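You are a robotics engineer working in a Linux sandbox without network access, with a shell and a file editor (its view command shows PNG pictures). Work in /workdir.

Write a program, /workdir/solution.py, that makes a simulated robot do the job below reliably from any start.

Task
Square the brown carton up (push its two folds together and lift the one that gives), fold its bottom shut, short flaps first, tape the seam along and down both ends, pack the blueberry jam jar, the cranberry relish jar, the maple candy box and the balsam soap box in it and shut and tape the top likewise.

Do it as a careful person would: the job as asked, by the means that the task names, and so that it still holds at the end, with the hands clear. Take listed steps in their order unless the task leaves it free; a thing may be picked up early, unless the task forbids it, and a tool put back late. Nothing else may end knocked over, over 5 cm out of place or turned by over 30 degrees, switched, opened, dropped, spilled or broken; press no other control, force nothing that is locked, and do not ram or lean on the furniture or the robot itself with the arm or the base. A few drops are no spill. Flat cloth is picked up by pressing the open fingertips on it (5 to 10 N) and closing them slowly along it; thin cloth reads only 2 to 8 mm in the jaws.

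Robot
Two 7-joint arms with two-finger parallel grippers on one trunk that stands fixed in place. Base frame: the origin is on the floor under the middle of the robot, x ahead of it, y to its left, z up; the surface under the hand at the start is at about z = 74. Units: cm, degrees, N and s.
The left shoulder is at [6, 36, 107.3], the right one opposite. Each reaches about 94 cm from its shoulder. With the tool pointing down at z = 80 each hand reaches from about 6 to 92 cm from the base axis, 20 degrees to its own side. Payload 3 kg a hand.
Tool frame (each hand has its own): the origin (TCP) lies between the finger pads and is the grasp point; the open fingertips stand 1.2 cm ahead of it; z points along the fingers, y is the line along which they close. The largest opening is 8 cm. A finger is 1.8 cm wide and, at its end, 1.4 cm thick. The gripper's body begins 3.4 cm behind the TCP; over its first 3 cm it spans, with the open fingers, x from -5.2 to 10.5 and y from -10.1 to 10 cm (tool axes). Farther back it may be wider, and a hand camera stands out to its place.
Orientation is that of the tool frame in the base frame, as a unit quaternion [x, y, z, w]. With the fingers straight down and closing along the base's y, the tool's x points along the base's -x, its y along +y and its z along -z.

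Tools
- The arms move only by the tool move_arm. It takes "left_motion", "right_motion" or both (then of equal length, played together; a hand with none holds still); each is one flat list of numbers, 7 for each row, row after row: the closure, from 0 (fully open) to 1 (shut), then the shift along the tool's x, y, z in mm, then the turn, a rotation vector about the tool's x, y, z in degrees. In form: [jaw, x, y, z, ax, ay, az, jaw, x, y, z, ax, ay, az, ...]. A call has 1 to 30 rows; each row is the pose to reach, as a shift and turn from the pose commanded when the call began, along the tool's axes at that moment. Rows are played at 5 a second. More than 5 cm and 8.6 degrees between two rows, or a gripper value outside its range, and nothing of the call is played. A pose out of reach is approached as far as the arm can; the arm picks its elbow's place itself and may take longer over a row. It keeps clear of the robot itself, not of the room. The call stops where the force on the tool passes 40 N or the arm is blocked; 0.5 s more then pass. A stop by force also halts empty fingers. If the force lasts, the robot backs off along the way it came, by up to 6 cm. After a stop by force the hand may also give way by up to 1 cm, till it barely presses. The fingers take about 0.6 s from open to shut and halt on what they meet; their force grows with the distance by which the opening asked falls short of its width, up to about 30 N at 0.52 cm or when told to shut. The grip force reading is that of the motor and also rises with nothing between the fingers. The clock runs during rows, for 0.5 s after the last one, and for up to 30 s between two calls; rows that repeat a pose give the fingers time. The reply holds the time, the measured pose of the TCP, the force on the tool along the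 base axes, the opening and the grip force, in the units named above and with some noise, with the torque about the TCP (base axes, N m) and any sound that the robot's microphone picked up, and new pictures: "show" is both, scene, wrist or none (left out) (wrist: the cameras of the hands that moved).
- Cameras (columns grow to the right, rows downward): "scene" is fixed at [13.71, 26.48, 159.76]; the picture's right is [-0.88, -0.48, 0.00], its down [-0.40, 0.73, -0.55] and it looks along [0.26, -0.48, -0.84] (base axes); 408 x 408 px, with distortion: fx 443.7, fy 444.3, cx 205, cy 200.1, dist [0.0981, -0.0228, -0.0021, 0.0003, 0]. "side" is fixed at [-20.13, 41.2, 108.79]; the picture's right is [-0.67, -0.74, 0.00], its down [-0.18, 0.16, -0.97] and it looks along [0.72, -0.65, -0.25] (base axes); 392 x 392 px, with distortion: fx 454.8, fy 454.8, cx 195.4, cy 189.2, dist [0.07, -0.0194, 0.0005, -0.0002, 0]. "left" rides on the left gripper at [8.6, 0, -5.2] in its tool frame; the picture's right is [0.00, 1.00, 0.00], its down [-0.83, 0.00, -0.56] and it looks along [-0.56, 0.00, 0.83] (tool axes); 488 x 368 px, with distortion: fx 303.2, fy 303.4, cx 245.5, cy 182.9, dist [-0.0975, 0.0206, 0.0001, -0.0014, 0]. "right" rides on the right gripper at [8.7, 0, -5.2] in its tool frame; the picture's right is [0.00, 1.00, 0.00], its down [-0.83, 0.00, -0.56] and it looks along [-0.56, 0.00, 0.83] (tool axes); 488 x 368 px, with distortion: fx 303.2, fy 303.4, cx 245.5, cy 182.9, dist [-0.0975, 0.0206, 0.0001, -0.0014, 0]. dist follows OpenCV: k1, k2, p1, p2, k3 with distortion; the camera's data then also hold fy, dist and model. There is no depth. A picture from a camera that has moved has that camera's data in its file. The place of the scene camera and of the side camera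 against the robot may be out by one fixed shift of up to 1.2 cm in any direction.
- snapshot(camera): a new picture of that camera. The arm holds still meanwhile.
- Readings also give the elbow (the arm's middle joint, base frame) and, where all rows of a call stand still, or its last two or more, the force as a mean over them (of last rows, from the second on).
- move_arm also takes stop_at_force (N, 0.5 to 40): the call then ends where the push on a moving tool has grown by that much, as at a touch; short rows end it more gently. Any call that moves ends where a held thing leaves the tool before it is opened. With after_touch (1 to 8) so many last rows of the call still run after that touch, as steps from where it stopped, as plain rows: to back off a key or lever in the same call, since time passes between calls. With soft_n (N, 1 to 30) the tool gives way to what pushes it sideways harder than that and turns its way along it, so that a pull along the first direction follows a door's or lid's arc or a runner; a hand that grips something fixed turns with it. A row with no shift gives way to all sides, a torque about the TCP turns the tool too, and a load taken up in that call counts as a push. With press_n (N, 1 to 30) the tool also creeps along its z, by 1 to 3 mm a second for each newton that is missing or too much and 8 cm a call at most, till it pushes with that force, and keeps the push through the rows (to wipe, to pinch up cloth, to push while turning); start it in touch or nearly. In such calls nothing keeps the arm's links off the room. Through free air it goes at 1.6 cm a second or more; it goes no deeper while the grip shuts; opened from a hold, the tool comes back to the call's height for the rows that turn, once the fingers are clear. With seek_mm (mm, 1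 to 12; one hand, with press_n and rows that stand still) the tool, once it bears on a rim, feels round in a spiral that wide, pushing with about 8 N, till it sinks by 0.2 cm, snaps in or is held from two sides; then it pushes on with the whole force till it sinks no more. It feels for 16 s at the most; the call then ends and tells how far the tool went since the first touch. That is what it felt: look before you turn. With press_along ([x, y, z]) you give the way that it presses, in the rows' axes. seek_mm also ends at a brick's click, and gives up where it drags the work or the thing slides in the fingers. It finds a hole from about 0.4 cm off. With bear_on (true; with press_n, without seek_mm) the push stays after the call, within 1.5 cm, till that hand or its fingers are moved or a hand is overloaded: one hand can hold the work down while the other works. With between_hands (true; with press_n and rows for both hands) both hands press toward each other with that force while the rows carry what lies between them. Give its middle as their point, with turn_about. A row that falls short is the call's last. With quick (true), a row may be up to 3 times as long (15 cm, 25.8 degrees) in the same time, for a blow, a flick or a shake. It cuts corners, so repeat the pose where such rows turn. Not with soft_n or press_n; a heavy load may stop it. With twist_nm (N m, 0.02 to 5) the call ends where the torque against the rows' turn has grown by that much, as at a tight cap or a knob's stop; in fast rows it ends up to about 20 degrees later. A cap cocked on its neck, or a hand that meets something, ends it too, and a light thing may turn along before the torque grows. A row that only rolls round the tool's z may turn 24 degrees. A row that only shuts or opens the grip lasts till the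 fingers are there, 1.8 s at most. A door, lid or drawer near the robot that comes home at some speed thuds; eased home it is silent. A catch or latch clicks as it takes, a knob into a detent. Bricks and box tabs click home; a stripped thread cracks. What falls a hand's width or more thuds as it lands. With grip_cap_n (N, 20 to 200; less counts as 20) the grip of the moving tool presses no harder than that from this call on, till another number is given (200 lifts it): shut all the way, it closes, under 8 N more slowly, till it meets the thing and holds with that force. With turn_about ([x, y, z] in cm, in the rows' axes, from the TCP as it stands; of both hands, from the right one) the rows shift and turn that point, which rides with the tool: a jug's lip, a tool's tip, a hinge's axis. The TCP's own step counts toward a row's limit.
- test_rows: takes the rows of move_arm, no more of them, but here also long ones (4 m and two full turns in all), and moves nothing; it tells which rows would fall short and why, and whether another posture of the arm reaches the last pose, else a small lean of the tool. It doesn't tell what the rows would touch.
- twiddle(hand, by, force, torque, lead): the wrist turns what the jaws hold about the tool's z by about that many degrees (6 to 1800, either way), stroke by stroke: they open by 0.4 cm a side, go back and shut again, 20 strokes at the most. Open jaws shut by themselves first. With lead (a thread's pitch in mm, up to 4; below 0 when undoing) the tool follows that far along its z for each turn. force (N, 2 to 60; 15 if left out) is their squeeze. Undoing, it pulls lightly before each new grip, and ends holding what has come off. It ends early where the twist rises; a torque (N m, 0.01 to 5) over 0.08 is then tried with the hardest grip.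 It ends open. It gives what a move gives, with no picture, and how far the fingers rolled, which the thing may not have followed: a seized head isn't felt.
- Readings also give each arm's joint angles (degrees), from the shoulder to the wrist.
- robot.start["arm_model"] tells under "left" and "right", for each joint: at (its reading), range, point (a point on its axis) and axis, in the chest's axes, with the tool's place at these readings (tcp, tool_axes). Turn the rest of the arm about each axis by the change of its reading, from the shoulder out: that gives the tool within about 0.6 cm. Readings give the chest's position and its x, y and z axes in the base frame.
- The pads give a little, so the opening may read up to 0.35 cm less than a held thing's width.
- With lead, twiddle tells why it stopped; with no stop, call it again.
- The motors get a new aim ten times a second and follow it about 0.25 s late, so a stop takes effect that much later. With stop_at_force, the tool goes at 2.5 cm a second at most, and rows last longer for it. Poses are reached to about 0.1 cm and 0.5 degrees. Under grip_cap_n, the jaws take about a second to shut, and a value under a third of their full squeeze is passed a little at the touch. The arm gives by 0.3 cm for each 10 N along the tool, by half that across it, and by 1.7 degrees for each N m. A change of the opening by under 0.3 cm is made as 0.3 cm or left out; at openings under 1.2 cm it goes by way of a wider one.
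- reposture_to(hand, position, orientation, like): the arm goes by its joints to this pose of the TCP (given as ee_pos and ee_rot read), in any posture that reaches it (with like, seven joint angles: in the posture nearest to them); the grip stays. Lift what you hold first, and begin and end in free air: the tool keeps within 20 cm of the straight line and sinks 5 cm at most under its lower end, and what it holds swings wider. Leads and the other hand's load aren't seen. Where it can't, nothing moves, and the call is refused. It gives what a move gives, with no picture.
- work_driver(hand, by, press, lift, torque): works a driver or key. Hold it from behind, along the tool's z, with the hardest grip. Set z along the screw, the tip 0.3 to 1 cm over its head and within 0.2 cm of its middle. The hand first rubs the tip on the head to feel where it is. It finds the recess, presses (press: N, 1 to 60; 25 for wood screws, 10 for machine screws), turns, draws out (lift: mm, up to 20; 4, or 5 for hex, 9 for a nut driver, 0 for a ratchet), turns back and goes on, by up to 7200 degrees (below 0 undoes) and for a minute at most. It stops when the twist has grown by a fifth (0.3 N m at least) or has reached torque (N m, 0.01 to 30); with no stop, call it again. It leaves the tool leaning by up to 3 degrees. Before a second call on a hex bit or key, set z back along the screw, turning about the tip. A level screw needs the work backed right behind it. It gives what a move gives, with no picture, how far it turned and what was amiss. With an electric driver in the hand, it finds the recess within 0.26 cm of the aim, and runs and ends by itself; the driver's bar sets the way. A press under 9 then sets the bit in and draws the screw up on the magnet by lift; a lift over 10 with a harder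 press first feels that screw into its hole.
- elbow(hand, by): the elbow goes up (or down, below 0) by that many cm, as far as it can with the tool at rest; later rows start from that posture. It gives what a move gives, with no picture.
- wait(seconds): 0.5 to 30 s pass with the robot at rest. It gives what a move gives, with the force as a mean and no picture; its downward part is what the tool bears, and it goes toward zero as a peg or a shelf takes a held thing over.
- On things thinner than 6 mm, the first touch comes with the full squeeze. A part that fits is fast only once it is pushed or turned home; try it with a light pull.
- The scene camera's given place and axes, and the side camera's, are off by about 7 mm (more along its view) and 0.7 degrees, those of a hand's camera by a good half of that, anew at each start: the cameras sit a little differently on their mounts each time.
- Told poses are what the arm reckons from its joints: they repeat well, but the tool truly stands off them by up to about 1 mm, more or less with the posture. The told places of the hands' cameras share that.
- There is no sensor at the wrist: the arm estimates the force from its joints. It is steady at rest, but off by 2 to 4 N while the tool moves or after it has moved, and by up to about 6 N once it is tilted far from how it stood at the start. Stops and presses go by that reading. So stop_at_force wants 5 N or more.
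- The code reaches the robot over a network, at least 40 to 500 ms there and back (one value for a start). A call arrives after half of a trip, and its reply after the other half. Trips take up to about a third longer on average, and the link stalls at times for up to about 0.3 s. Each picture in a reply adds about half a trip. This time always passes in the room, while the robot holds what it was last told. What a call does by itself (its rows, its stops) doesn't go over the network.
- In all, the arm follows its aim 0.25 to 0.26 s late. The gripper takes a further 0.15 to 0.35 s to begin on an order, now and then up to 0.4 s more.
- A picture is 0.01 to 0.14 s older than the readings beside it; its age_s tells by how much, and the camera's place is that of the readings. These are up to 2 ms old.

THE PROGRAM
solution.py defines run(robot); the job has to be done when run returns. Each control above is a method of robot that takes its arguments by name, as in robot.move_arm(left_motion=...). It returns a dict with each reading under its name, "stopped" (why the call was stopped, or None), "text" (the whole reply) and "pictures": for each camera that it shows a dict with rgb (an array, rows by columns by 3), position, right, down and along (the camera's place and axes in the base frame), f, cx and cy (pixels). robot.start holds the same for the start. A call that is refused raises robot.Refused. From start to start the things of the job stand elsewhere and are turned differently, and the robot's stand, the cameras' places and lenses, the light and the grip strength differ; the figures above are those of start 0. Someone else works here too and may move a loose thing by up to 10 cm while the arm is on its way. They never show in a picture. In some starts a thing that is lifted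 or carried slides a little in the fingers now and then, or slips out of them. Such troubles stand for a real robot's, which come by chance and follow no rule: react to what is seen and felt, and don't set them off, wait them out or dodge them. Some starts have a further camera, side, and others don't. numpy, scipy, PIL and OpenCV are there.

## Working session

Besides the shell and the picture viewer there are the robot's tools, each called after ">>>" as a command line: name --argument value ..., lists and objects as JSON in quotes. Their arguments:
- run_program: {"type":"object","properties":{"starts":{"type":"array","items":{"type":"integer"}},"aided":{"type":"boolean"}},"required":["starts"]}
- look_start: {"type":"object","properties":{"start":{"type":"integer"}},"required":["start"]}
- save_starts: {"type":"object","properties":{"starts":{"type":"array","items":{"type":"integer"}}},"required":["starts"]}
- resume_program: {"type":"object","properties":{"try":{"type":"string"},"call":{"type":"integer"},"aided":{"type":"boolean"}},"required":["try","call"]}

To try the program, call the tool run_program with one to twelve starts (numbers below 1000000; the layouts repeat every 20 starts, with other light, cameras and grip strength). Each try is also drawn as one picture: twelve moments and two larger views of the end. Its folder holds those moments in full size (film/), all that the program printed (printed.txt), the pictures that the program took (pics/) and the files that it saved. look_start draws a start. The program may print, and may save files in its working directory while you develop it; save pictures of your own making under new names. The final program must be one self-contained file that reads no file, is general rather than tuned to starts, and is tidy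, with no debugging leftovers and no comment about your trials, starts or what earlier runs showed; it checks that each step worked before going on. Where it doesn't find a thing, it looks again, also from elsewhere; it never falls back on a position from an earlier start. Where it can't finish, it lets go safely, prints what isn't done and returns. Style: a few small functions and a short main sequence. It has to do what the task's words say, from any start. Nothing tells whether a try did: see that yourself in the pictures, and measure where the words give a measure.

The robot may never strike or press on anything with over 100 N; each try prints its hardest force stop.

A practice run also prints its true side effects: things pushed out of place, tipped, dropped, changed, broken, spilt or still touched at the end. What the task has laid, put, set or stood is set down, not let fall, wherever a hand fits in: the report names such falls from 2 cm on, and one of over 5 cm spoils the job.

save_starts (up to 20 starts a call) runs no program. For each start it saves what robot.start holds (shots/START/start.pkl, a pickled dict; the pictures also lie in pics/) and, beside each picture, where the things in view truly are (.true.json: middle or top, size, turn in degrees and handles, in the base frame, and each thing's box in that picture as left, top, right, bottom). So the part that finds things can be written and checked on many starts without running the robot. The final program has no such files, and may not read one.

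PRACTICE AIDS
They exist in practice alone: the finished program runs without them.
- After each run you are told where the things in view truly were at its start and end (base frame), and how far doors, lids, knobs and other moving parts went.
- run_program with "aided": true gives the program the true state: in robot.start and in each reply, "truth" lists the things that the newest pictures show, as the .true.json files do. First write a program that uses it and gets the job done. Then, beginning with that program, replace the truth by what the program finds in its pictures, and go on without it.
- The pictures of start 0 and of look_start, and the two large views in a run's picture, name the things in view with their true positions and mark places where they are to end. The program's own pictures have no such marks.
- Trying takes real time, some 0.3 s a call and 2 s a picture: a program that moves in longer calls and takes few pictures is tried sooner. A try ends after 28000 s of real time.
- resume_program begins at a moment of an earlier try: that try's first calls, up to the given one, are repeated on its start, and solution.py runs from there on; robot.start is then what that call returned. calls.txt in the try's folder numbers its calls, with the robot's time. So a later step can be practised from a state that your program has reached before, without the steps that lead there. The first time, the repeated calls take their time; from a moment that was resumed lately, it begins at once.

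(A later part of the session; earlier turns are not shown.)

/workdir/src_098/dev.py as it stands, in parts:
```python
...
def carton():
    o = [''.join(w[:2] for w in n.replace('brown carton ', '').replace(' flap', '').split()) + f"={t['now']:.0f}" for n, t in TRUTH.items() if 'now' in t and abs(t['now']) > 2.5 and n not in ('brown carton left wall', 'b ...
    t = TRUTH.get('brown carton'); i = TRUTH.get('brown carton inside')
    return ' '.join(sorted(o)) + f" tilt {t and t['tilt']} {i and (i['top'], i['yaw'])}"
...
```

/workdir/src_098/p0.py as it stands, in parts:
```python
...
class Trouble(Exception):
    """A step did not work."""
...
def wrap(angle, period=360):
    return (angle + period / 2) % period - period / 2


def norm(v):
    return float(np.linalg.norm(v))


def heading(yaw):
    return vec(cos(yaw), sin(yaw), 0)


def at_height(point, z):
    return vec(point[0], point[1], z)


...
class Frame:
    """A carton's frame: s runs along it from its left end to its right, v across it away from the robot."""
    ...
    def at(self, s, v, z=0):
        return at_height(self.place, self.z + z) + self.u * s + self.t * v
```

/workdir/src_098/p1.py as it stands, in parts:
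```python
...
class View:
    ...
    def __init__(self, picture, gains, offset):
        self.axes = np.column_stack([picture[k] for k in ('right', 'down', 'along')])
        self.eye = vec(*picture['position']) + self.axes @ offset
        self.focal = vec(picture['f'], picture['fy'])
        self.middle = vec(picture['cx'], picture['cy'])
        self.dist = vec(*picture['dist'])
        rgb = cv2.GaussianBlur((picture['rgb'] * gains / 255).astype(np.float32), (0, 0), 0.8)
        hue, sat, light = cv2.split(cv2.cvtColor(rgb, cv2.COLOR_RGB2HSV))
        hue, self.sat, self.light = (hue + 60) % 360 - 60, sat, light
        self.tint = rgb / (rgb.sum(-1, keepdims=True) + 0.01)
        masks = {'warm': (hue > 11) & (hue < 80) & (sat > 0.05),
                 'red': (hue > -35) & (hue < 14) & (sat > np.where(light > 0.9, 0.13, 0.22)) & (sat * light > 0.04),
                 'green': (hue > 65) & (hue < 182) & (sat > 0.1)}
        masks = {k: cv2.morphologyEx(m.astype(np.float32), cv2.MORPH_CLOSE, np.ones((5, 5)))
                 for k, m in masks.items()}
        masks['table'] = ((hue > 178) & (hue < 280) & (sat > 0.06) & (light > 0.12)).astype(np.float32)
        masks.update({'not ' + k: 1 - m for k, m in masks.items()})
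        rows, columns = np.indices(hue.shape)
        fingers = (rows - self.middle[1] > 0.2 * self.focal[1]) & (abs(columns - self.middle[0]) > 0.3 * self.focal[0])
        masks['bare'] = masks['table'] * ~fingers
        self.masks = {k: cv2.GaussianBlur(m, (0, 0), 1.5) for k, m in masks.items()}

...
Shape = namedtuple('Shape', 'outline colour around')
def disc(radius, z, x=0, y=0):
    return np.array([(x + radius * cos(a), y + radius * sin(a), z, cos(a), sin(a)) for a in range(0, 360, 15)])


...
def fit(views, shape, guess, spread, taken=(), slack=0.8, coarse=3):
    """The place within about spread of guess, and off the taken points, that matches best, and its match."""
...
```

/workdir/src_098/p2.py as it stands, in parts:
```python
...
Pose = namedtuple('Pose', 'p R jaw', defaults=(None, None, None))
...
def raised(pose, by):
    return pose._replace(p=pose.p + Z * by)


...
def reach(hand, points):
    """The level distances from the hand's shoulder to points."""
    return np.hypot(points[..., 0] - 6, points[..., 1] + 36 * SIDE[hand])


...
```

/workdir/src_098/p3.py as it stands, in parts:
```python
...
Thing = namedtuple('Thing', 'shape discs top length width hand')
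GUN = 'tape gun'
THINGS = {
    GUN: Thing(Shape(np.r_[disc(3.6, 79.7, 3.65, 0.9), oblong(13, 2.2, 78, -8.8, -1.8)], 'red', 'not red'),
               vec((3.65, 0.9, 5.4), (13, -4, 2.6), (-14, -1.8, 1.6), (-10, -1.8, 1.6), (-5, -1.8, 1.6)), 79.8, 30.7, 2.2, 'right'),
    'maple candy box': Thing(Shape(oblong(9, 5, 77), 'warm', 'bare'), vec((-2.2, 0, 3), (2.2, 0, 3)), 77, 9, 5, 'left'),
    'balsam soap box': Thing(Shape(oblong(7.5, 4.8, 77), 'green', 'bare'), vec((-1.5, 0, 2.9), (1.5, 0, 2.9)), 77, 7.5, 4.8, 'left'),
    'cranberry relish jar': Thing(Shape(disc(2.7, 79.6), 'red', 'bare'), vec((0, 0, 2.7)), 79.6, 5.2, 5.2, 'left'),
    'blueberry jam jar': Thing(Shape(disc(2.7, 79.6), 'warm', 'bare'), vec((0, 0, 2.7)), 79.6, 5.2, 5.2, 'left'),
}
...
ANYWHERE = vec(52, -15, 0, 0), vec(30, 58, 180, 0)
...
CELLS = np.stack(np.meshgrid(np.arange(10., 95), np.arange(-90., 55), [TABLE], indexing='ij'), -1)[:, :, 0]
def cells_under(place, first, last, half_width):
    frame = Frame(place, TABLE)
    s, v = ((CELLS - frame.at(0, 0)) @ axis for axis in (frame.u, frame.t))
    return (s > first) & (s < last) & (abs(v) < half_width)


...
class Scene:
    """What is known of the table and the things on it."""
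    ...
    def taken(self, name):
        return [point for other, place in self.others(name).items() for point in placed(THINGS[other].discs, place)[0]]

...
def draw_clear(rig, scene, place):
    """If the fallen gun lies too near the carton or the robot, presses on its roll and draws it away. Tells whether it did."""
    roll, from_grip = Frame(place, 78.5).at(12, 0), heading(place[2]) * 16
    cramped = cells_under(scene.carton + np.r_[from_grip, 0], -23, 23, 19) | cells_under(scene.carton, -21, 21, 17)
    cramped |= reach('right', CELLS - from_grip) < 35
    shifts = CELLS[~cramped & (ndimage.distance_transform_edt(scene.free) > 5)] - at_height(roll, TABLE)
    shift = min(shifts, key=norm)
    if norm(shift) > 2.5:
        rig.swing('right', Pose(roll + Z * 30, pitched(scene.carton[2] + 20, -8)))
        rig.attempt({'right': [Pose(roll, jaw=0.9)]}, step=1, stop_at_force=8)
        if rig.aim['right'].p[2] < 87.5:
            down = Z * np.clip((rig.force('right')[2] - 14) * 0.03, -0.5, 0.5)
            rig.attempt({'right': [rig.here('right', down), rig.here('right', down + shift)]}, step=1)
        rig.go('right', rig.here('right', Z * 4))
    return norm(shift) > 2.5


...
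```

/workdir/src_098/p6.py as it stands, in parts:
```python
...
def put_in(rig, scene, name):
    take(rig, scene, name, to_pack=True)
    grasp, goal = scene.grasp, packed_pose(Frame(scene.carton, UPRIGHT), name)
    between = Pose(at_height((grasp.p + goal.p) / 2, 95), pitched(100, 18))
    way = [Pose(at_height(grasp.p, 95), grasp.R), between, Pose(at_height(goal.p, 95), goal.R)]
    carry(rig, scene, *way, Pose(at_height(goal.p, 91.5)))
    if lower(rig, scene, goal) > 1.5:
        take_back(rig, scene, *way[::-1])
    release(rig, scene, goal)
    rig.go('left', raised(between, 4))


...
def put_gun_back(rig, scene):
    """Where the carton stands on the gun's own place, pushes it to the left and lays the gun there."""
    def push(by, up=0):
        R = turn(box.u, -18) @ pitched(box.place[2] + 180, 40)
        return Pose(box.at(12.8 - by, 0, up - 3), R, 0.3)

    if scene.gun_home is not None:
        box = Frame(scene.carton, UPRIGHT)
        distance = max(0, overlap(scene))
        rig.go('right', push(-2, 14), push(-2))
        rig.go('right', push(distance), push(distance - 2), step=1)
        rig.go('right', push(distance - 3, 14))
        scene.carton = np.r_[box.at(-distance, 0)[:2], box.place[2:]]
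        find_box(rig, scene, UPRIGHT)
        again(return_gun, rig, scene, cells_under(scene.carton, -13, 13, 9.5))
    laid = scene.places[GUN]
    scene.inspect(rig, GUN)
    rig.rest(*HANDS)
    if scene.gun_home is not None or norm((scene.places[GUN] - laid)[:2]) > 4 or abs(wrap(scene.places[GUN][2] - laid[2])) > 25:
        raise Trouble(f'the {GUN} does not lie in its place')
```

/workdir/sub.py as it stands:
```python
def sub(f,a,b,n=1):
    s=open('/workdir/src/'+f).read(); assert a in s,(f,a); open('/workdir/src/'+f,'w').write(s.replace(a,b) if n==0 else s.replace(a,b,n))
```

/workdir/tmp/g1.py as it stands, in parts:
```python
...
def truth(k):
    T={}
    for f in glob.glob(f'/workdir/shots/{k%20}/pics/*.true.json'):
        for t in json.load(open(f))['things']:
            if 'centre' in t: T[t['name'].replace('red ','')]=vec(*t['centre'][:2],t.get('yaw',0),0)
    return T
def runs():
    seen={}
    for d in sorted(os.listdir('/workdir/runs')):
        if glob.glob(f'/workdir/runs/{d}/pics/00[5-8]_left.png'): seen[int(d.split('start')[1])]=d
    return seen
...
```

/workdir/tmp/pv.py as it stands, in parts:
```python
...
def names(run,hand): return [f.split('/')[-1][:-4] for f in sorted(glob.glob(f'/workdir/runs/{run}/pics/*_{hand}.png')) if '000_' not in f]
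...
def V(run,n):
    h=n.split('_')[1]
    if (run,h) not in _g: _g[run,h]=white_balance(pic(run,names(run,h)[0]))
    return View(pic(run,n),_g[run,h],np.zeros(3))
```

View /workdir/tmp/a.png

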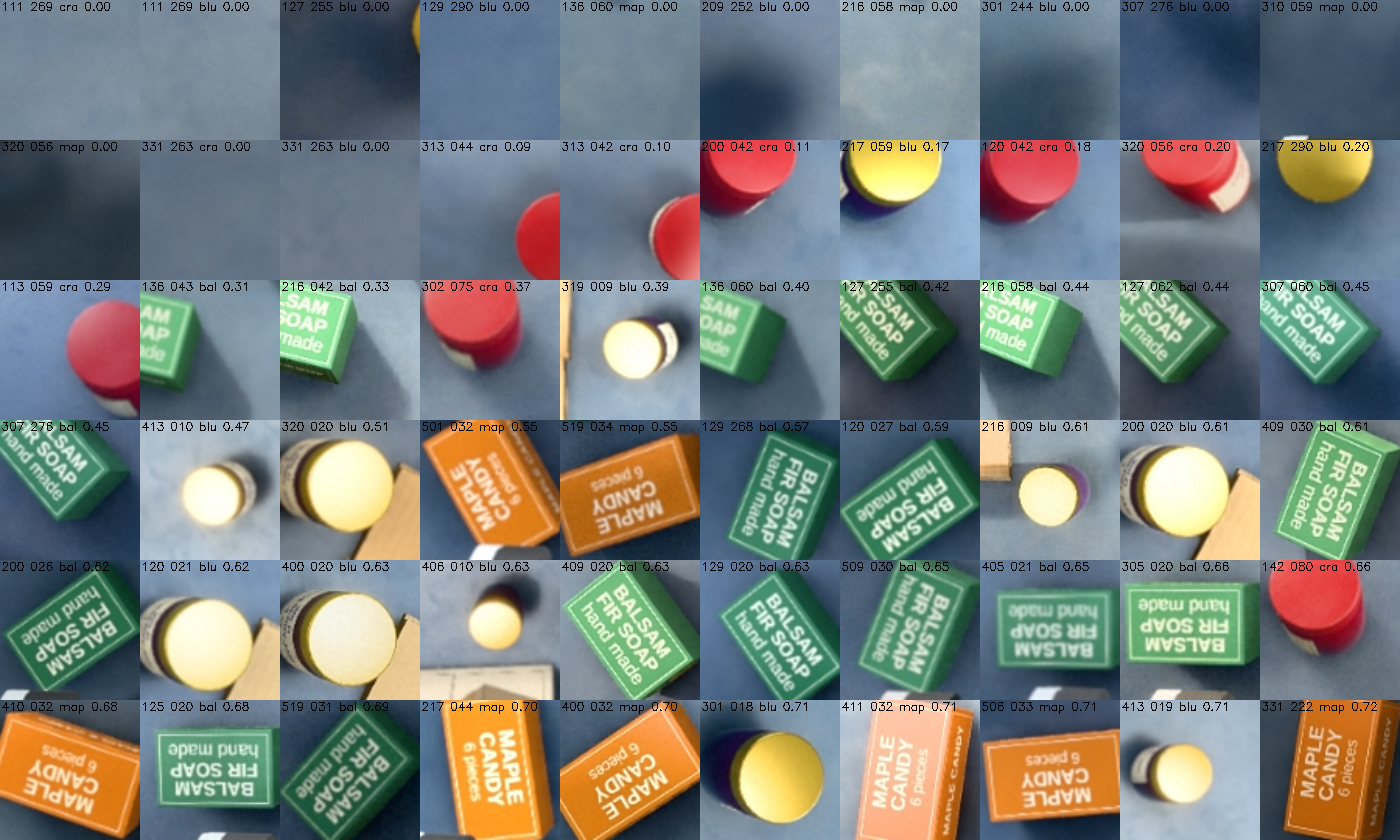

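```bash
cd /workdir; python3 - <<'E'
from sub import sub
sub('p1.py',"""                 'green': (hue > 65) & (hue < 182) & (sat > 0.1)}
""","""                 'green': (hue > 65) & (hue < 182) & (sat > 0.1)}
        masks['gold'] = masks['warm'] | (rgb[..., :2].min(-1) > 0.85)       # glare bleaches it
""")
sub('p3.py',"Thing(Shape(disc(2.7, 79.6), 'warm', 'bare')","Thing(Shape(disc(2.7, 79.6), 'gold', 'bare')")
sub('p6.py',"way = [Pose(at_height(grasp.p, 95), grasp.R), between,","way = [raised(grasp, 14), between,")
E
./mkf.sh; cat > tmp/g2.py <<'E'
from g1 import *
J='blueberry jam jar'; new=THINGS[J].shape; old=new._replace(colour='warm')
for k,r in runs().items():
    T=truth(k); L=names(r,'left'); R=names(r,'right')
    views=[V(r,n) for n in L[:2]+R[:2]]
    sc=Scene(); sc.places={n:T[n] for n in THINGS if n!=J and n in T}
    if GUN not in T: sc.places[GUN]=fit(views,THINGS[GUN].shape,*ANYWHERE,slack=1.2)[0]
    o=[]
    for sh in (old,new):
        p,s=fit(views,sh,*ANYWHERE,sc.taken(J),slack=1.2)
        p2,s2=fit(views,sh,*ANYWHERE,sc.taken(J)+[T[J]],slack=1.2)
        o+=[f'err {norm((p-T[J])[:2]):4.1f} s {s:.2f} false {s2:.2f} {p2[:2].round()}']
    print(k,*o,sep=' | ',flush=True)
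E
cd tmp; python3 g2.py > g2.txt; awk '{ if ($6<0.9 || $8>0.6 || $0 ~ /false 0.[6-9]/) print }' g2.txt; wc -l g2.txt
```

```text
1443 ../solution.py
06c045a233699dfb2792ae978e796f50  ../solution.py
111 | err  0.2 s 1.00 false 0.60 [ 27. -28.] | err  0.2 s 1.00 false 0.60 [ 27. -28.]
200 | err  0.3 s 0.81 false 0.55 [ 54. -43.] | err  0.3 s 0.81 false 0.55 [ 54. -43.]
216 | err  0.6 s 0.68 false 0.59 [ 54. -42.] | err  0.4 s 0.94 false 0.59 [ 54. -42.]
313 | err  0.7 s 0.77 false 0.61 [ 62. -45.] | err  0.7 s 0.93 false 0.71 [ 81. -41.]
120 | err  0.8 s 0.88 false 0.58 [ 54. -43.] | err  0.8 s 0.88 false 0.58 [ 54. -43.]
319 | err 43.0 s 0.60 false 0.60 [ 60. -50.] | err  0.3 s 0.91 false 0.62 [76. -2.]
320 | err  0.6 s 0.83 false 0.56 [ 54. -42.] | err  0.6 s 0.83 false 0.56 [ 54. -42.]
323 | err  0.6 s 1.00 false 0.60 [ 48. -15.] | err  0.6 s 1.00 false 0.60 [ 48. -15.]
400 | err  0.3 s 0.70 false 0.59 [ 54. -43.] | err  0.3 s 0.83 false 0.59 [ 54. -43.]
403 | err  0.5 s 1.00 false 0.60 [ 48. -15.] | err  0.5 s 1.00 false 0.60 [ 48. -15.]
507 | err  0.7 s 0.98 false 0.62 [ 22. -26.] | err  0.7 s 0.98 false 0.62 [ 22. -26.]
511 | err  0.5 s 1.00 false 0.60 [58.  5.] | err  0.5 s 1.00 false 0.60 [58.  5.]
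406 | err  0.9 s 0.50 false 0.58 [52. -7.] | err  1.0 s 0.99 false 0.58 [52. -7.]
413 | err 39.4 s 0.57 false 0.57 [ 61. -45.] | err  0.4 s 0.94 false 0.57 [ 61. -45.]
55 g2.txt
python3.13: No module named pyflakes
```

```bash
cd /workdir; python3 - <<'E'
from sub import sub
sub('p6.py',"""    if scene.gun_home is not None or norm((scene.places[GUN] - laid)[:2]) > 4 or abs(wrap(scene.places[GUN][2] - laid[2])) > 25:
        raise Trouble(f'the {GUN} does not lie in its place')
""","""    if scene.gun_home is not None or abs(wrap(scene.places[GUN][2] - laid[2])) > 25:
        raise Trouble(f'the {GUN} does not lie in its place')
    if norm((scene.places[GUN] - laid)[:2]) > 4:
        print(f'the {GUN} has been moved since it was laid back')
""")
sub('p3.py','''    """If the fallen gun lies too near the carton or the robot, presses on its roll and draws it away. Tells whether it did."""
    roll, from_grip = Frame(place, 78.5).at(12, 0), heading(place[2]) * 16
    cramped = cells_under(scene.carton + np.r_[from_grip, 0], -23, 23, 19) | cells_under(scene.carton, -21, 21, 17)
    cramped |= reach('right', CELLS - from_grip) < 35
''','''    """If the arm has no room at the fallen gun's handle, presses on its roll and draws it away. Tells whether it did."""
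    roll, from_grip = Frame(place, 78.5).at(12, 0), heading(place[2]) * 16
    grips = CELLS - from_grip
    cramped = cells_under(scene.carton + np.r_[from_grip, 0], -23, 23, 19) | cells_under(scene.carton, -21, 21, 17)
    cramped |= (reach('right', grips) < 35) | (grips[..., 0] > scene.edge + 30) & (grips[..., 1] > scene.carton[1] - 25)
''')
E
./mkf.sh 2>/dev/null
```

```text
1446 ../solution.py
d73b52927ee115e9b16d49988930d13b  ../solution.py
```

>>> run_program --starts '[414,415,416,417,418,419,420,421,422,423,426,433]'

```text
start 414: the program ran to its end; ended at 831 s after 328 calls; force stops 0; side effects: none; picture: runs/099_start414/film.png
truly, at the start (base frame, cm): brown carton middle [47.6, -17.7, 74.2], turned -94.0 degrees; blueberry jam jar middle [63.4, 6.1, 76.8], turned 159.0 degrees; brown carton inside top [42.7, -17.3, 81.8], turned -94.0 degrees; cranberry relish jar middle [64.2, 14.7, 76.8], turned -90.0 degrees; maple candy box middle [42.0, 3.3, 75.5], turned -137.0 degrees; balsam soap box middle [45.0, 17.2, 75.5], turned -153.0 degrees; brown carton front top flap middle [57.0, -18.4, 74.2], turned to 0.0 degrees (shut 90.0, open 0.0); brown carton left top flap middle [56.8, -14.8, 74.8], turned to 0.0 degrees (shut 90.0, open 0.0); brown carton left wall middle [47.9, -14.2, 74.8], turned to 2.0 degrees (shut 90.0, open 0.0); brown carton back top flap middle [55.8, -33.3, 75.1], turned to 0.0 degrees (shut 90.0, open 0.0); brown carton back wall middle [46.5, -32.6, 75.1], turned to 178.0 degrees (shut 90.0, open 0.0); brown carton left bottom flap middle [38.9, -13.5, 74.8], turned to 0.0 degrees (shut 90.0, open 0.0); brown carton front bottom flap middle [38.2, -16.9, 74.2], turned to 0.0 degrees (shut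 90.0, open 0.0); brown carton back bottom flap middle [37.1, -31.9, 75.1], turned to 0.0 degrees (shut 90.0, open 0.0); carton leaflet middle [85.3, -21.7, 87.3], turned -101.0 degrees; red tape gun middle [53.2, -55.3, 76.9], turned 25.0 degrees
truly, at the end (base frame, cm): brown carton middle [50.3, -26.4, 79.7], turned -109.0 degrees; blueberry jam jar middle [40.2, -22.4, 77.1], turned -93.0 degrees; brown carton inside top [43.0, -23.9, 74.8], turned -109.0 degrees; cranberry relish jar middle [46.7, -24.9, 77.1], turned -167.0 degrees; maple candy box middle [39.8, -29.7, 76.2], turned -13.0 degrees; balsam soap box middle [44.9, -16.6, 76.2], turned -27.0 degrees; red tape gun middle [54.2, -55.3, 76.9], turned 25.0 degrees; brown carton right top flap middle [40.9, -30.6, 84.8], turned to 91.3 degrees (shut 90.0, open 0.0); brown carton right wall middle [39.4, -34.2, 79.7], turned to 92.4 degrees (shut 90.0, open 0.0); brown carton front top flap middle [46.7, -25.2, 85.3], turned to 90.3 degrees (shut 90.0, open 0.0); brown carton back top flap middle [39.6, -22.1, 85.3], turned to 90.4 degrees (shut 90.0, open 0.0)
truly, parts that move: brown carton front top flap turns from 90 (shut) to 0 (open) degrees: 0 at the start, -156.4 to 90.4 on the way, 90.3 at the end; brown carton left top flap turns from 90 (shut) to 0 (open) degrees: 0 at the start, -160.6 to 158.4 on the way, 95.4 at the end; brown carton left wall turns from 90 (shut) to 0 (open) degrees: 2 at the start, 2 to 135 on the way, 92.4 at the end; brown carton back top flap turns from 90 (shut) to 0 (open) degrees: 0 at the start, -163.2 to 90.5 on the way, 90.4 at the end; brown carton back wall turns from 90 (shut) to 0 (open) degrees: 178 at the start, 45 to 178 on the way, 87.6 at the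 end; brown carton left bottom flap turns from 90 (shut) to 0 (open) degrees: 0 at the start, -1 to 153.9 on the way, 89.7 at the end; brown carton front bottom flap turns from 90 (shut) to 0 (open) degrees: 0 at the start, 0 to 90.4 on the way, 90 at the end; brown carton back bottom flap turns from 90 (shut) to 0 (open) degrees: 0 at the start, 0 to 90.4 on the way, 90 at the end
The carton is packed and taped at its bottom and top.

start 415: the program ran to its end; ended at 577 s after 242 calls; force stops 0; side effects: none; picture: runs/099_start415/film.png
truly, at the start (base frame, cm): brown carton middle [48.3, -14.9, 74.2], turned -69.0 degrees; blueberry jam jar middle [56.4, 11.4, 76.8], turned -106.0 degrees; brown carton inside top [43.6, -16.7, 81.8], turned -69.0 degrees; cranberry relish jar middle [52.5, 21.4, 76.8], turned 79.0 degrees; maple candy box middle [42.3, 9.9, 75.5], turned -136.0 degrees; balsam soap box middle [40.4, 23.8, 75.5], turned 1.0 degrees; brown carton back wall middle [53.6, -28.9, 75.1], turned to 178.0 degrees (shut 90.0, open 0.0); brown carton back bottom flap middle [44.9, -32.3, 75.1], turned to 0.0 degrees (shut 90.0, open 0.0); brown carton right wall middle [54.9, -32.2, 74.4], turned to 2.0 degrees (shut 90.0, open 0.0); brown carton right bottom flap middle [46.5, -35.4, 74.4], turned to -0.0 degrees (shut 90.0, open 0.0); brown carton back top flap middle [62.4, -25.5, 75.1], turned to 0.0 degrees (shut 90.0, open 0.0); brown carton front bottom flap middle [39.5, -18.3, 74.2], turned to 0.0 degrees (shut 90.0, open 0.0); brown carton left wall middle [47.0, -11.6, 74.8], turned to 2.0 degrees (shut 90.0, open 0.0); brown carton left bottom flap middle [38.6, -14.8, 74.8], turned to 0.0 degrees (shut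 90.0, open 0.0); brown carton right top flap middle [63.3, -29.0, 74.4], turned to -0.0 degrees (shut 90.0, open 0.0); brown carton front top flap middle [57.0, -11.5, 74.2], turned to 0.0 degrees (shut 90.0, open 0.0)
truly, at the end (base frame, cm): brown carton middle [35.0, -22.6, 87.1], turned -107.0 degrees; blueberry jam jar middle [56.4, 11.4, 76.8], turned -106.0 degrees; brown carton inside top [42.3, -24.8, 92.1], turned -107.0 degrees; cranberry relish jar middle [52.5, 21.4, 76.8], turned 79.0 degrees; maple candy box middle [41.0, 13.1, 75.5], turned -136.0 degrees; balsam soap box middle [40.4, 23.8, 75.5], turned 1.0 degrees; brown carton right bottom flap middle [40.2, -31.6, 92.1], turned to 93.4 degrees (shut 90.0, open 0.0); red tape gun middle [50.3, -61.7, 78.9], turned 159.0 degrees; brown carton right wall middle [39.2, -35.3, 87.1], turned to 91.9 degrees (shut 90.0, open 0.0); brown carton back bottom flap middle [46.9, -25.7, 95.0], turned to 53.3 degrees (shut 90.0, open 0.0); brown carton front bottom flap middle [37.9, -23.5, 95.0], turned to 53.3 degrees (shut 90.0, open 0.0); brown carton back wall middle [49.9, -26.5, 87.1], turned to 88.1 degrees (shut 90.0, open 0.0); brown carton right top flap middle [39.2, -35.3, 78.2], turned to -0.0 degrees (shut 90.0, open 0.0); brown carton left bottom flap middle [44.7, -17.5, 92.0], turned to 95.5 degrees (shut 90.0, open 0.0); brown carton left wall middle [45.6, -13.9, 87.1], turned to 91.9 degrees (shut 90.0, open 0.0); brown carton back top flap middle [49.8, -26.5, 77.8], turned to 0.5 degrees (shut 90.0, open 0.0)
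truly, parts that move: brown carton back wall turns from 90 (shut) to 0 (open) degrees: 178 at the start, 45 to 178 on the way, 88.1 at the end; brown carton back bottom flap turns from 90 (shut) to 0 (open) degrees: 0 at the start, 0 to 90.4 on the way, 53.3 at the end; brown carton right wall turns from 90 (shut) to 0 (open) degrees: 2 at the start, 2 to 135 on the way, 91.9 at the end; brown carton right bottom flap turns from 90 (shut) to 0 (open) degrees: -0 at the start, -0 to 153.6 on the way, 93.4 at the end; brown carton back top flap turns from 90 (shut) to 0 (open) degrees: 0 at the start, -0.5 to 1.6 on the way, 0.5 at the end; brown carton front bottom flap turns from 90 (shut) to 0 (open) degrees: 0 at the start, 0 to 90.4 on the way, 53.3 at the end; brown carton left wall turns from 90 (shut) to 0 (open) degrees: 2 at the start, 2 to 135 on the way, 91.9 at the end; brown carton left bottom flap turns from 90 (shut) to 0 (open) degrees: 0 at the start, -0.3 to 156.9 on the way, 95.5 at the end
the tape gun slipped; it is taken up again
Stopped: the tape gun cannot be taken up again. Not done: shut and tape its bottom, turn it over, open its top, pack the goods, shut and tape its top, put the tape gun back.

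start 416: the program ran to its end; ended at 996 s after 435 calls; force stops 0; side effects: none; picture: runs/099_start416/film.png
truly, at the start (base frame, cm): brown carton middle [44.4, -17.4, 74.2], turned -93.0 degrees; blueberry jam jar middle [59.0, -2.4, 76.8], turned 32.0 degrees; brown carton inside top [39.5, -17.2, 81.8], turned -93.0 degrees; cranberry relish jar middle [56.4, 17.1, 76.8], turned -167.0 degrees; maple candy box middle [44.2, 0.7, 75.5], turned -15.0 degrees; balsam soap box middle [47.0, 11.8, 75.5], turned -48.0 degrees; brown carton back top flap middle [53.0, -32.9, 75.1], turned to 0.0 degrees (shut 90.0, open 0.0); brown carton back wall middle [43.6, -32.4, 75.1], turned to 178.0 degrees (shut 90.0, open 0.0); brown carton right top flap middle [52.4, -36.4, 74.4], turned to -0.0 degrees (shut 90.0, open 0.0); brown carton right wall middle [43.4, -35.9, 74.4], turned to 2.0 degrees (shut 90.0, open 0.0); brown carton front top flap middle [53.8, -17.9, 74.2], turned to 0.0 degrees (shut 90.0, open 0.0); brown carton left top flap middle [53.6, -14.4, 74.8], turned to 0.0 degrees (shut 90.0, open 0.0); brown carton back bottom flap middle [34.3, -31.9, 75.1], turned to 0.0 degrees (shut 90.0, open 0.0); brown carton left wall middle [44.6, -13.9, 74.8], turned to 2.0 degrees (shut 90.0, open 0.0); brown carton right bottom flap middle [34.5, -35.5, 74.4], turned to -0.0 degrees (shut 90.0, open 0.0); carton leaflet middle [82.0, -26.5, 87.3], turned -90.0 degrees
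truly, at the end (base frame, cm): brown carton middle [49.8, -27.2, 79.7], turned -110.0 degrees; blueberry jam jar middle [39.4, -23.0, 77.1], turned 127.0 degrees; brown carton inside top [42.6, -24.5, 74.8], turned -110.0 degrees; cranberry relish jar middle [46.1, -25.5, 77.1], turned 115.0 degrees; maple candy box middle [39.0, -30.5, 76.2], turned 166.0 degrees; balsam soap box middle [44.4, -17.4, 76.2], turned -25.0 degrees; red tape gun middle [50.8, -59.5, 76.9], turned 10.0 degrees; brown carton right top flap middle [40.3, -31.2, 84.8], turned to 91.3 degrees (shut 90.0, open 0.0); brown carton right wall middle [38.8, -34.7, 79.7], turned to 92.3 degrees (shut 90.0, open 0.0); brown carton front top flap middle [46.2, -25.8, 85.3], turned to 90.3 degrees (shut 90.0, open 0.0); brown carton back top flap middle [39.2, -22.6, 85.3], turned to 90.4 degrees (shut 90.0, open 0.0); brown carton right bottom flap middle [40.3, -31.2, 74.5], turned to 89.7 degrees (shut 90.0, open 0.0)
truly, parts that move: brown carton back top flap turns from 90 (shut) to 0 (open) degrees: 0 at the start, -164.1 to 90.5 on the way, 90.4 at the end; brown carton back wall turns from 90 (shut) to 0 (open) degrees: 178 at the start, 45 to 178 on the way, 87.7 at the end; brown carton right top flap turns from 90 (shut) to 0 (open) degrees: -0 at the start, -162.9 to 152.1 on the way, 91.3 at the end; brown carton right wall turns from 90 (shut) to 0 (open) degrees: 2 at the start, 2 to 135 on the way, 92.3 at the end; brown carton front top flap turns from 90 (shut) to 0 (open) degrees: 0 at the start, -159.7 to 90.4 on the way, 90.3 at the end; brown carton left top flap turns from 90 (shut) to 0 (open) degrees: 0 at the start, -157 to 157 on the way, 95.2 at the end; brown carton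 back bottom flap turns from 90 (shut) to 0 (open) degrees: 0 at the start, 0 to 90.5 on the way, 90 at the end; brown carton left wall turns from 90 (shut) to 0 (open) degrees: 2 at the start, 2 to 135 on the way, 92.3 at the end
the tape gun slipped; it is taken up again
The carton is packed and taped at its bottom and top.

start 417: the program ran to its end; ended at 936 s after 373 calls; force stops 0; side effects: none; picture: runs/099_start417/film.png
truly, at the start (base frame, cm): blueberry jam jar middle [52.6, 10.0, 76.8], turned -164.0 degrees; brown carton inside top [46.1, -9.2, 81.8], turned -104.0 degrees; cranberry relish jar middle [59.3, 26.6, 76.8], turned -134.0 degrees; maple candy box middle [40.5, 9.3, 75.5], turned -102.0 degrees; balsam soap box middle [44.3, 22.0, 75.5], turned 72.0 degrees; carton leaflet middle [80.8, -16.0, 87.3], turned -81.0 degrees; brown carton back top flap middle [56.6, -27.1, 75.1], turned to 0.0 degrees (shut 90.0, open 0.0); brown carton front top flap middle [60.1, -12.5, 74.2], turned to 0.0 degrees (shut 90.0, open 0.0); brown carton left top flap middle [60.5, -9.0, 74.8], turned to 0.0 degrees (shut 90.0, open 0.0); brown carton right top flap middle [55.4, -30.4, 74.4], turned to -0.0 degrees (shut 90.0, open 0.0); brown carton back wall middle [47.4, -24.9, 75.1], turned to 178.0 degrees (shut 90.0, open 0.0); brown carton left wall middle [51.8, -6.9, 74.8], turned to 2.0 degrees (shut 90.0, open 0.0); brown carton right wall middle [46.6, -28.3, 74.4], turned to 2.0 degrees (shut 90.0, open 0.0); brown carton back bottom flap middle [38.3, -22.7, 75.1], turned to 0.0 degrees (shut 90.0, open 0.0); brown carton left bottom flap middle [43.0, -4.8, 74.8], turned to 0.0 degrees (shut 90.0, open 0.0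); brown carton front bottom flap middle [41.8, -8.1, 74.2], turned to 0.0 degrees (shut 90.0, open 0.0)
truly, at the end (base frame, cm): brown carton middle [49.4, -26.9, 79.7], turned -109.0 degrees; blueberry jam jar middle [38.6, -23.0, 77.1], turned -58.0 degrees; brown carton inside top [42.1, -24.4, 74.8], turned -109.0 degrees; cranberry relish jar middle [45.0, -25.3, 77.1], turned 136.0 degrees; maple candy box middle [37.7, -29.9, 76.2], turned -15.0 degrees; balsam soap box middle [43.3, -17.2, 76.2], turned 154.0 degrees; red tape gun middle [49.5, -49.6, 76.9], turned 18.0 degrees; brown carton right top flap middle [39.9, -31.1, 84.7], turned to 93.8 degrees (shut 90.0, open 0.0); brown carton right wall middle [38.5, -34.6, 79.7], turned to 92.3 degrees (shut 90.0, open 0.0); brown carton front top flap middle [45.8, -25.7, 85.3], turned to 90.3 degrees (shut 90.0, open 0.0); brown carton back top flap middle [38.7, -22.5, 85.3], turned to 90.3 degrees (shut 90.0, open 0.0); brown carton right bottom flap middle [39.9, -31.1, 74.5], turned to 89.7 degrees (shut 90.0, open 0.0)
truly, parts that move: brown carton back top flap turns from 90 (shut) to 0 (open) degrees: 0 at the start, -160.4 to 90.4 on the way, 90.3 at the end; brown carton front top flap turns from 90 (shut) to 0 (open) degrees: 0 at the start, -160 to 90.4 on the way, 90.3 at the end; brown carton left top flap turns from 90 (shut) to 0 (open) degrees: 0 at the start, -162.2 to 152.1 on the way, 90.8 at the end; brown carton right top flap turns from 90 (shut) to 0 (open) degrees: -0 at the start, -160.9 to 156.7 on the way, 93.8 at the end; brown carton back wall turns from 90 (shut) to 0 (open) degrees: 178 at the start, 45 to 178 on the way, 87.7 at the end; brown carton left wall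 turns from 90 (shut) to 0 (open) degrees: 2 at the start, 2 to 135 on the way, 92.3 at the end; brown carton right wall turns from 90 (shut) to 0 (open) degrees: 2 at the start, 2 to 135 on the way, 92.3 at the end; brown carton back bottom flap turns from 90 (shut) to 0 (open) degrees: 0 at the start, 0 to 90.4 on the way, 90 at the end
The carton is packed and taped at its bottom and top.

start 418: the program ran to its end; ended at 926 s after 362 calls; force stops 0; side effects: none; picture: runs/099_start418/film.png
truly, at the start (base frame, cm): blueberry jam jar middle [47.3, 7.7, 76.8], turned 122.0 degrees; brown carton inside top [38.0, -14.0, 81.8], turned -90.0 degrees; cranberry relish jar middle [54.3, 16.1, 76.8], turned 85.0 degrees; maple candy box middle [31.4, 5.7, 75.5], turned -172.0 degrees; balsam soap box middle [31.8, 14.7, 75.5], turned 115.0 degrees; brown carton back top flap middle [52.4, -29.0, 75.1], turned to 0.0 degrees (shut 90.0, open 0.0); brown carton right top flap middle [52.0, -32.5, 74.4], turned to -0.0 degrees (shut 90.0, open 0.0); brown carton back wall middle [43.0, -29.0, 75.1], turned to 178.0 degrees (shut 90.0, open 0.0); carton leaflet middle [77.0, -21.5, 87.3], turned -90.0 degrees; brown carton right wall middle [43.0, -32.5, 74.4], turned to 2.0 degrees (shut 90.0, open 0.0); brown carton front top flap middle [52.4, -14.0, 74.2], turned to 0.0 degrees (shut 90.0, open 0.0); brown carton left top flap middle [52.0, -10.5, 74.8], turned to 0.0 degrees (shut 90.0, open 0.0); brown carton left wall middle [43.0, -10.5, 74.8], turned to 2.0 degrees (shut 90.0, open 0.0); brown carton back bottom flap middle [33.6, -29.0, 75.1], turned to 0.0 degrees (shut 90.0, open 0.0); brown carton right bottom flap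 middle [34.0, -32.5, 74.4], turned to -0.0 degrees (shut 90.0, open 0.0); brown carton front bottom flap middle [33.6, -14.0, 74.2], turned to 0.0 degrees (shut 90.0, open 0.0)
truly, at the end (base frame, cm): brown carton middle [49.4, -26.8, 79.7], turned -112.0 degrees; blueberry jam jar middle [39.2, -22.2, 77.1], turned -131.0 degrees; brown carton inside top [42.3, -23.9, 74.8], turned -112.0 degrees; cranberry relish jar middle [45.4, -25.1, 77.1], turned 6.0 degrees; maple candy box middle [38.2, -29.7, 76.2], turned -16.0 degrees; balsam soap box middle [44.4, -16.8, 76.2], turned 153.0 degrees; red tape gun middle [45.1, -54.8, 76.9], turned 10.0 degrees; brown carton right top flap middle [39.8, -30.6, 84.9], turned to 90.6 degrees (shut 90.0, open 0.0); brown carton right wall middle [38.2, -34.0, 79.7], turned to 92.2 degrees (shut 90.0, open 0.0); brown carton front top flap middle [45.9, -25.3, 85.3], turned to 90.3 degrees (shut 90.0, open 0.0); brown carton back top flap middle [38.9, -22.0, 85.3], turned to 90.4 degrees (shut 90.0, open 0.0); brown carton right bottom flap middle [39.8, -30.6, 74.5], turned to 89.7 degrees (shut 90.0, open 0.0)
truly, parts that move: brown carton back top flap turns from 90 (shut) to 0 (open) degrees: 0 at the start, -162.4 to 90.4 on the way, 90.4 at the end; brown carton right top flap turns from 90 (shut) to 0 (open) degrees: -0 at the start, -162.3 to 153.9 on the way, 90.6 at the end; brown carton back wall turns from 90 (shut) to 0 (open) degrees: 178 at the start, 45 to 178 on the way, 87.8 at the end; brown carton right wall turns from 90 (shut) to 0 (open) degrees: 2 at the start, 2 to 135 on the way, 92.2 at the end; brown carton front top flap turns from 90 (shut) to 0 (open) degrees: 0 at the start, -161.3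 to 90.4 on the way, 90.3 at the end; brown carton left top flap turns from 90 (shut) to 0 (open) degrees: 0 at the start, -158.9 to 154.2 on the way, 92.1 at the end; brown carton left wall turns from 90 (shut) to 0 (open) degrees: 2 at the start, 2 to 135 on the way, 92.2 at the end; brown carton back bottom flap turns from 90 (shut) to 0 (open) degrees: 0 at the start, 0 to 90.4 on the way, 90 at the end
The carton is packed and taped at its bottom and top.

start 419: the program ran to its end; ended at 873 s after 369 calls; force stops 0; side effects: none; picture: runs/099_start419/film.png
truly, at the start (base frame, cm): brown carton middle [54.5, -25.5, 74.2], turned -100.0 degrees; blueberry jam jar middle [60.2, -6.7, 76.8], turned 143.0 degrees; brown carton inside top [49.6, -24.6, 81.8], turned -100.0 degrees; cranberry relish jar middle [58.0, 5.1, 76.8], turned 168.0 degrees; maple candy box middle [42.6, -2.1, 75.5], turned 170.0 degrees; balsam soap box middle [43.2, 7.8, 75.5], turned -155.0 degrees; brown carton front bottom flap middle [45.3, -23.8, 74.2], turned to 0.0 degrees (shut 90.0, open 0.0); brown carton left bottom flap middle [46.2, -20.4, 74.8], turned to 0.0 degrees (shut 90.0, open 0.0); brown carton left wall middle [55.1, -22.0, 74.8], turned to 2.0 degrees (shut 90.0, open 0.0); brown carton back bottom flap middle [42.6, -38.6, 75.1], turned to 0.0 degrees (shut 90.0, open 0.0); brown carton back wall middle [51.9, -40.2, 75.1], turned to 178.0 degrees (shut 90.0, open 0.0); brown carton left top flap middle [64.0, -23.6, 74.8], turned to 0.0 degrees (shut 90.0, open 0.0); brown carton front top flap middle [63.7, -27.1, 74.2], turned to 0.0 degrees (shut 90.0, open 0.0); brown carton back top flap middle [61.1, -41.9, 75.1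], turned to 0.0 degrees (shut 90.0, open 0.0); carton leaflet middle [82.2, -23.1, 87.3], turned -102.0 degrees; red tape gun middle [52.5, -60.6, 76.9], turned 2.0 degrees
truly, at the end (base frame, cm): brown carton middle [49.7, -27.3, 79.7], turned -111.0 degrees; blueberry jam jar middle [39.7, -23.2, 77.1], turned -109.0 degrees; brown carton inside top [42.6, -24.5, 74.8], turned -111.0 degrees; cranberry relish jar middle [46.0, -25.9, 77.1], turned 100.0 degrees; maple candy box middle [38.7, -30.2, 76.2], turned 164.0 degrees; balsam soap box middle [44.5, -17.6, 76.2], turned -29.0 degrees; red tape gun middle [53.6, -60.8, 76.9], turned 1.0 degrees; brown carton right top flap middle [40.1, -31.2, 84.6], turned to 95.0 degrees (shut 90.0, open 0.0); brown carton right wall middle [38.6, -34.7, 79.7], turned to 92.3 degrees (shut 90.0, open 0.0); brown carton front top flap middle [46.2, -26.0, 85.3], turned to 90.4 degrees (shut 90.0, open 0.0); brown carton back top flap middle [39.2, -22.6, 85.3], turned to 90.4 degrees (shut 90.0, open 0.0)
truly, parts that move: brown carton front bottom flap turns from 90 (shut) to 0 (open) degrees: 0 at the start, 0 to 90.4 on the way, 90 at the end; brown carton left bottom flap turns from 90 (shut) to 0 (open) degrees: 0 at the start, -1.1 to 156.4 on the way, 89.7 at the end; brown carton left wall turns from 90 (shut) to 0 (open) degrees: 2 at the start, 2 to 135 on the way, 92.3 at the end; brown carton back bottom flap turns from 90 (shut) to 0 (open) degrees: 0 at the start, 0 to 90.5 on the way, 90 at the end; brown carton back wall turns from 90 (shut) to 0 (open) degrees: 178 at the start, 45 to 178 on the way, 87.7 at the end; brown carton left top flap turns from 90 (shut) to 0 (open) degrees: 0 at the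 start, -158.2 to 152.8 on the way, 91.6 at the end; brown carton front top flap turns from 90 (shut) to 0 (open) degrees: 0 at the start, -160 to 90.5 on the way, 90.4 at the end; brown carton back top flap turns from 90 (shut) to 0 (open) degrees: 0 at the start, -161.5 to 90.4 on the way, 90.4 at the end
The carton is packed and taped at its bottom and top.

start 420: the program ran to its end; ended at 886 s after 371 calls; force stops 0; side effects: none; picture: runs/099_start420/film.png
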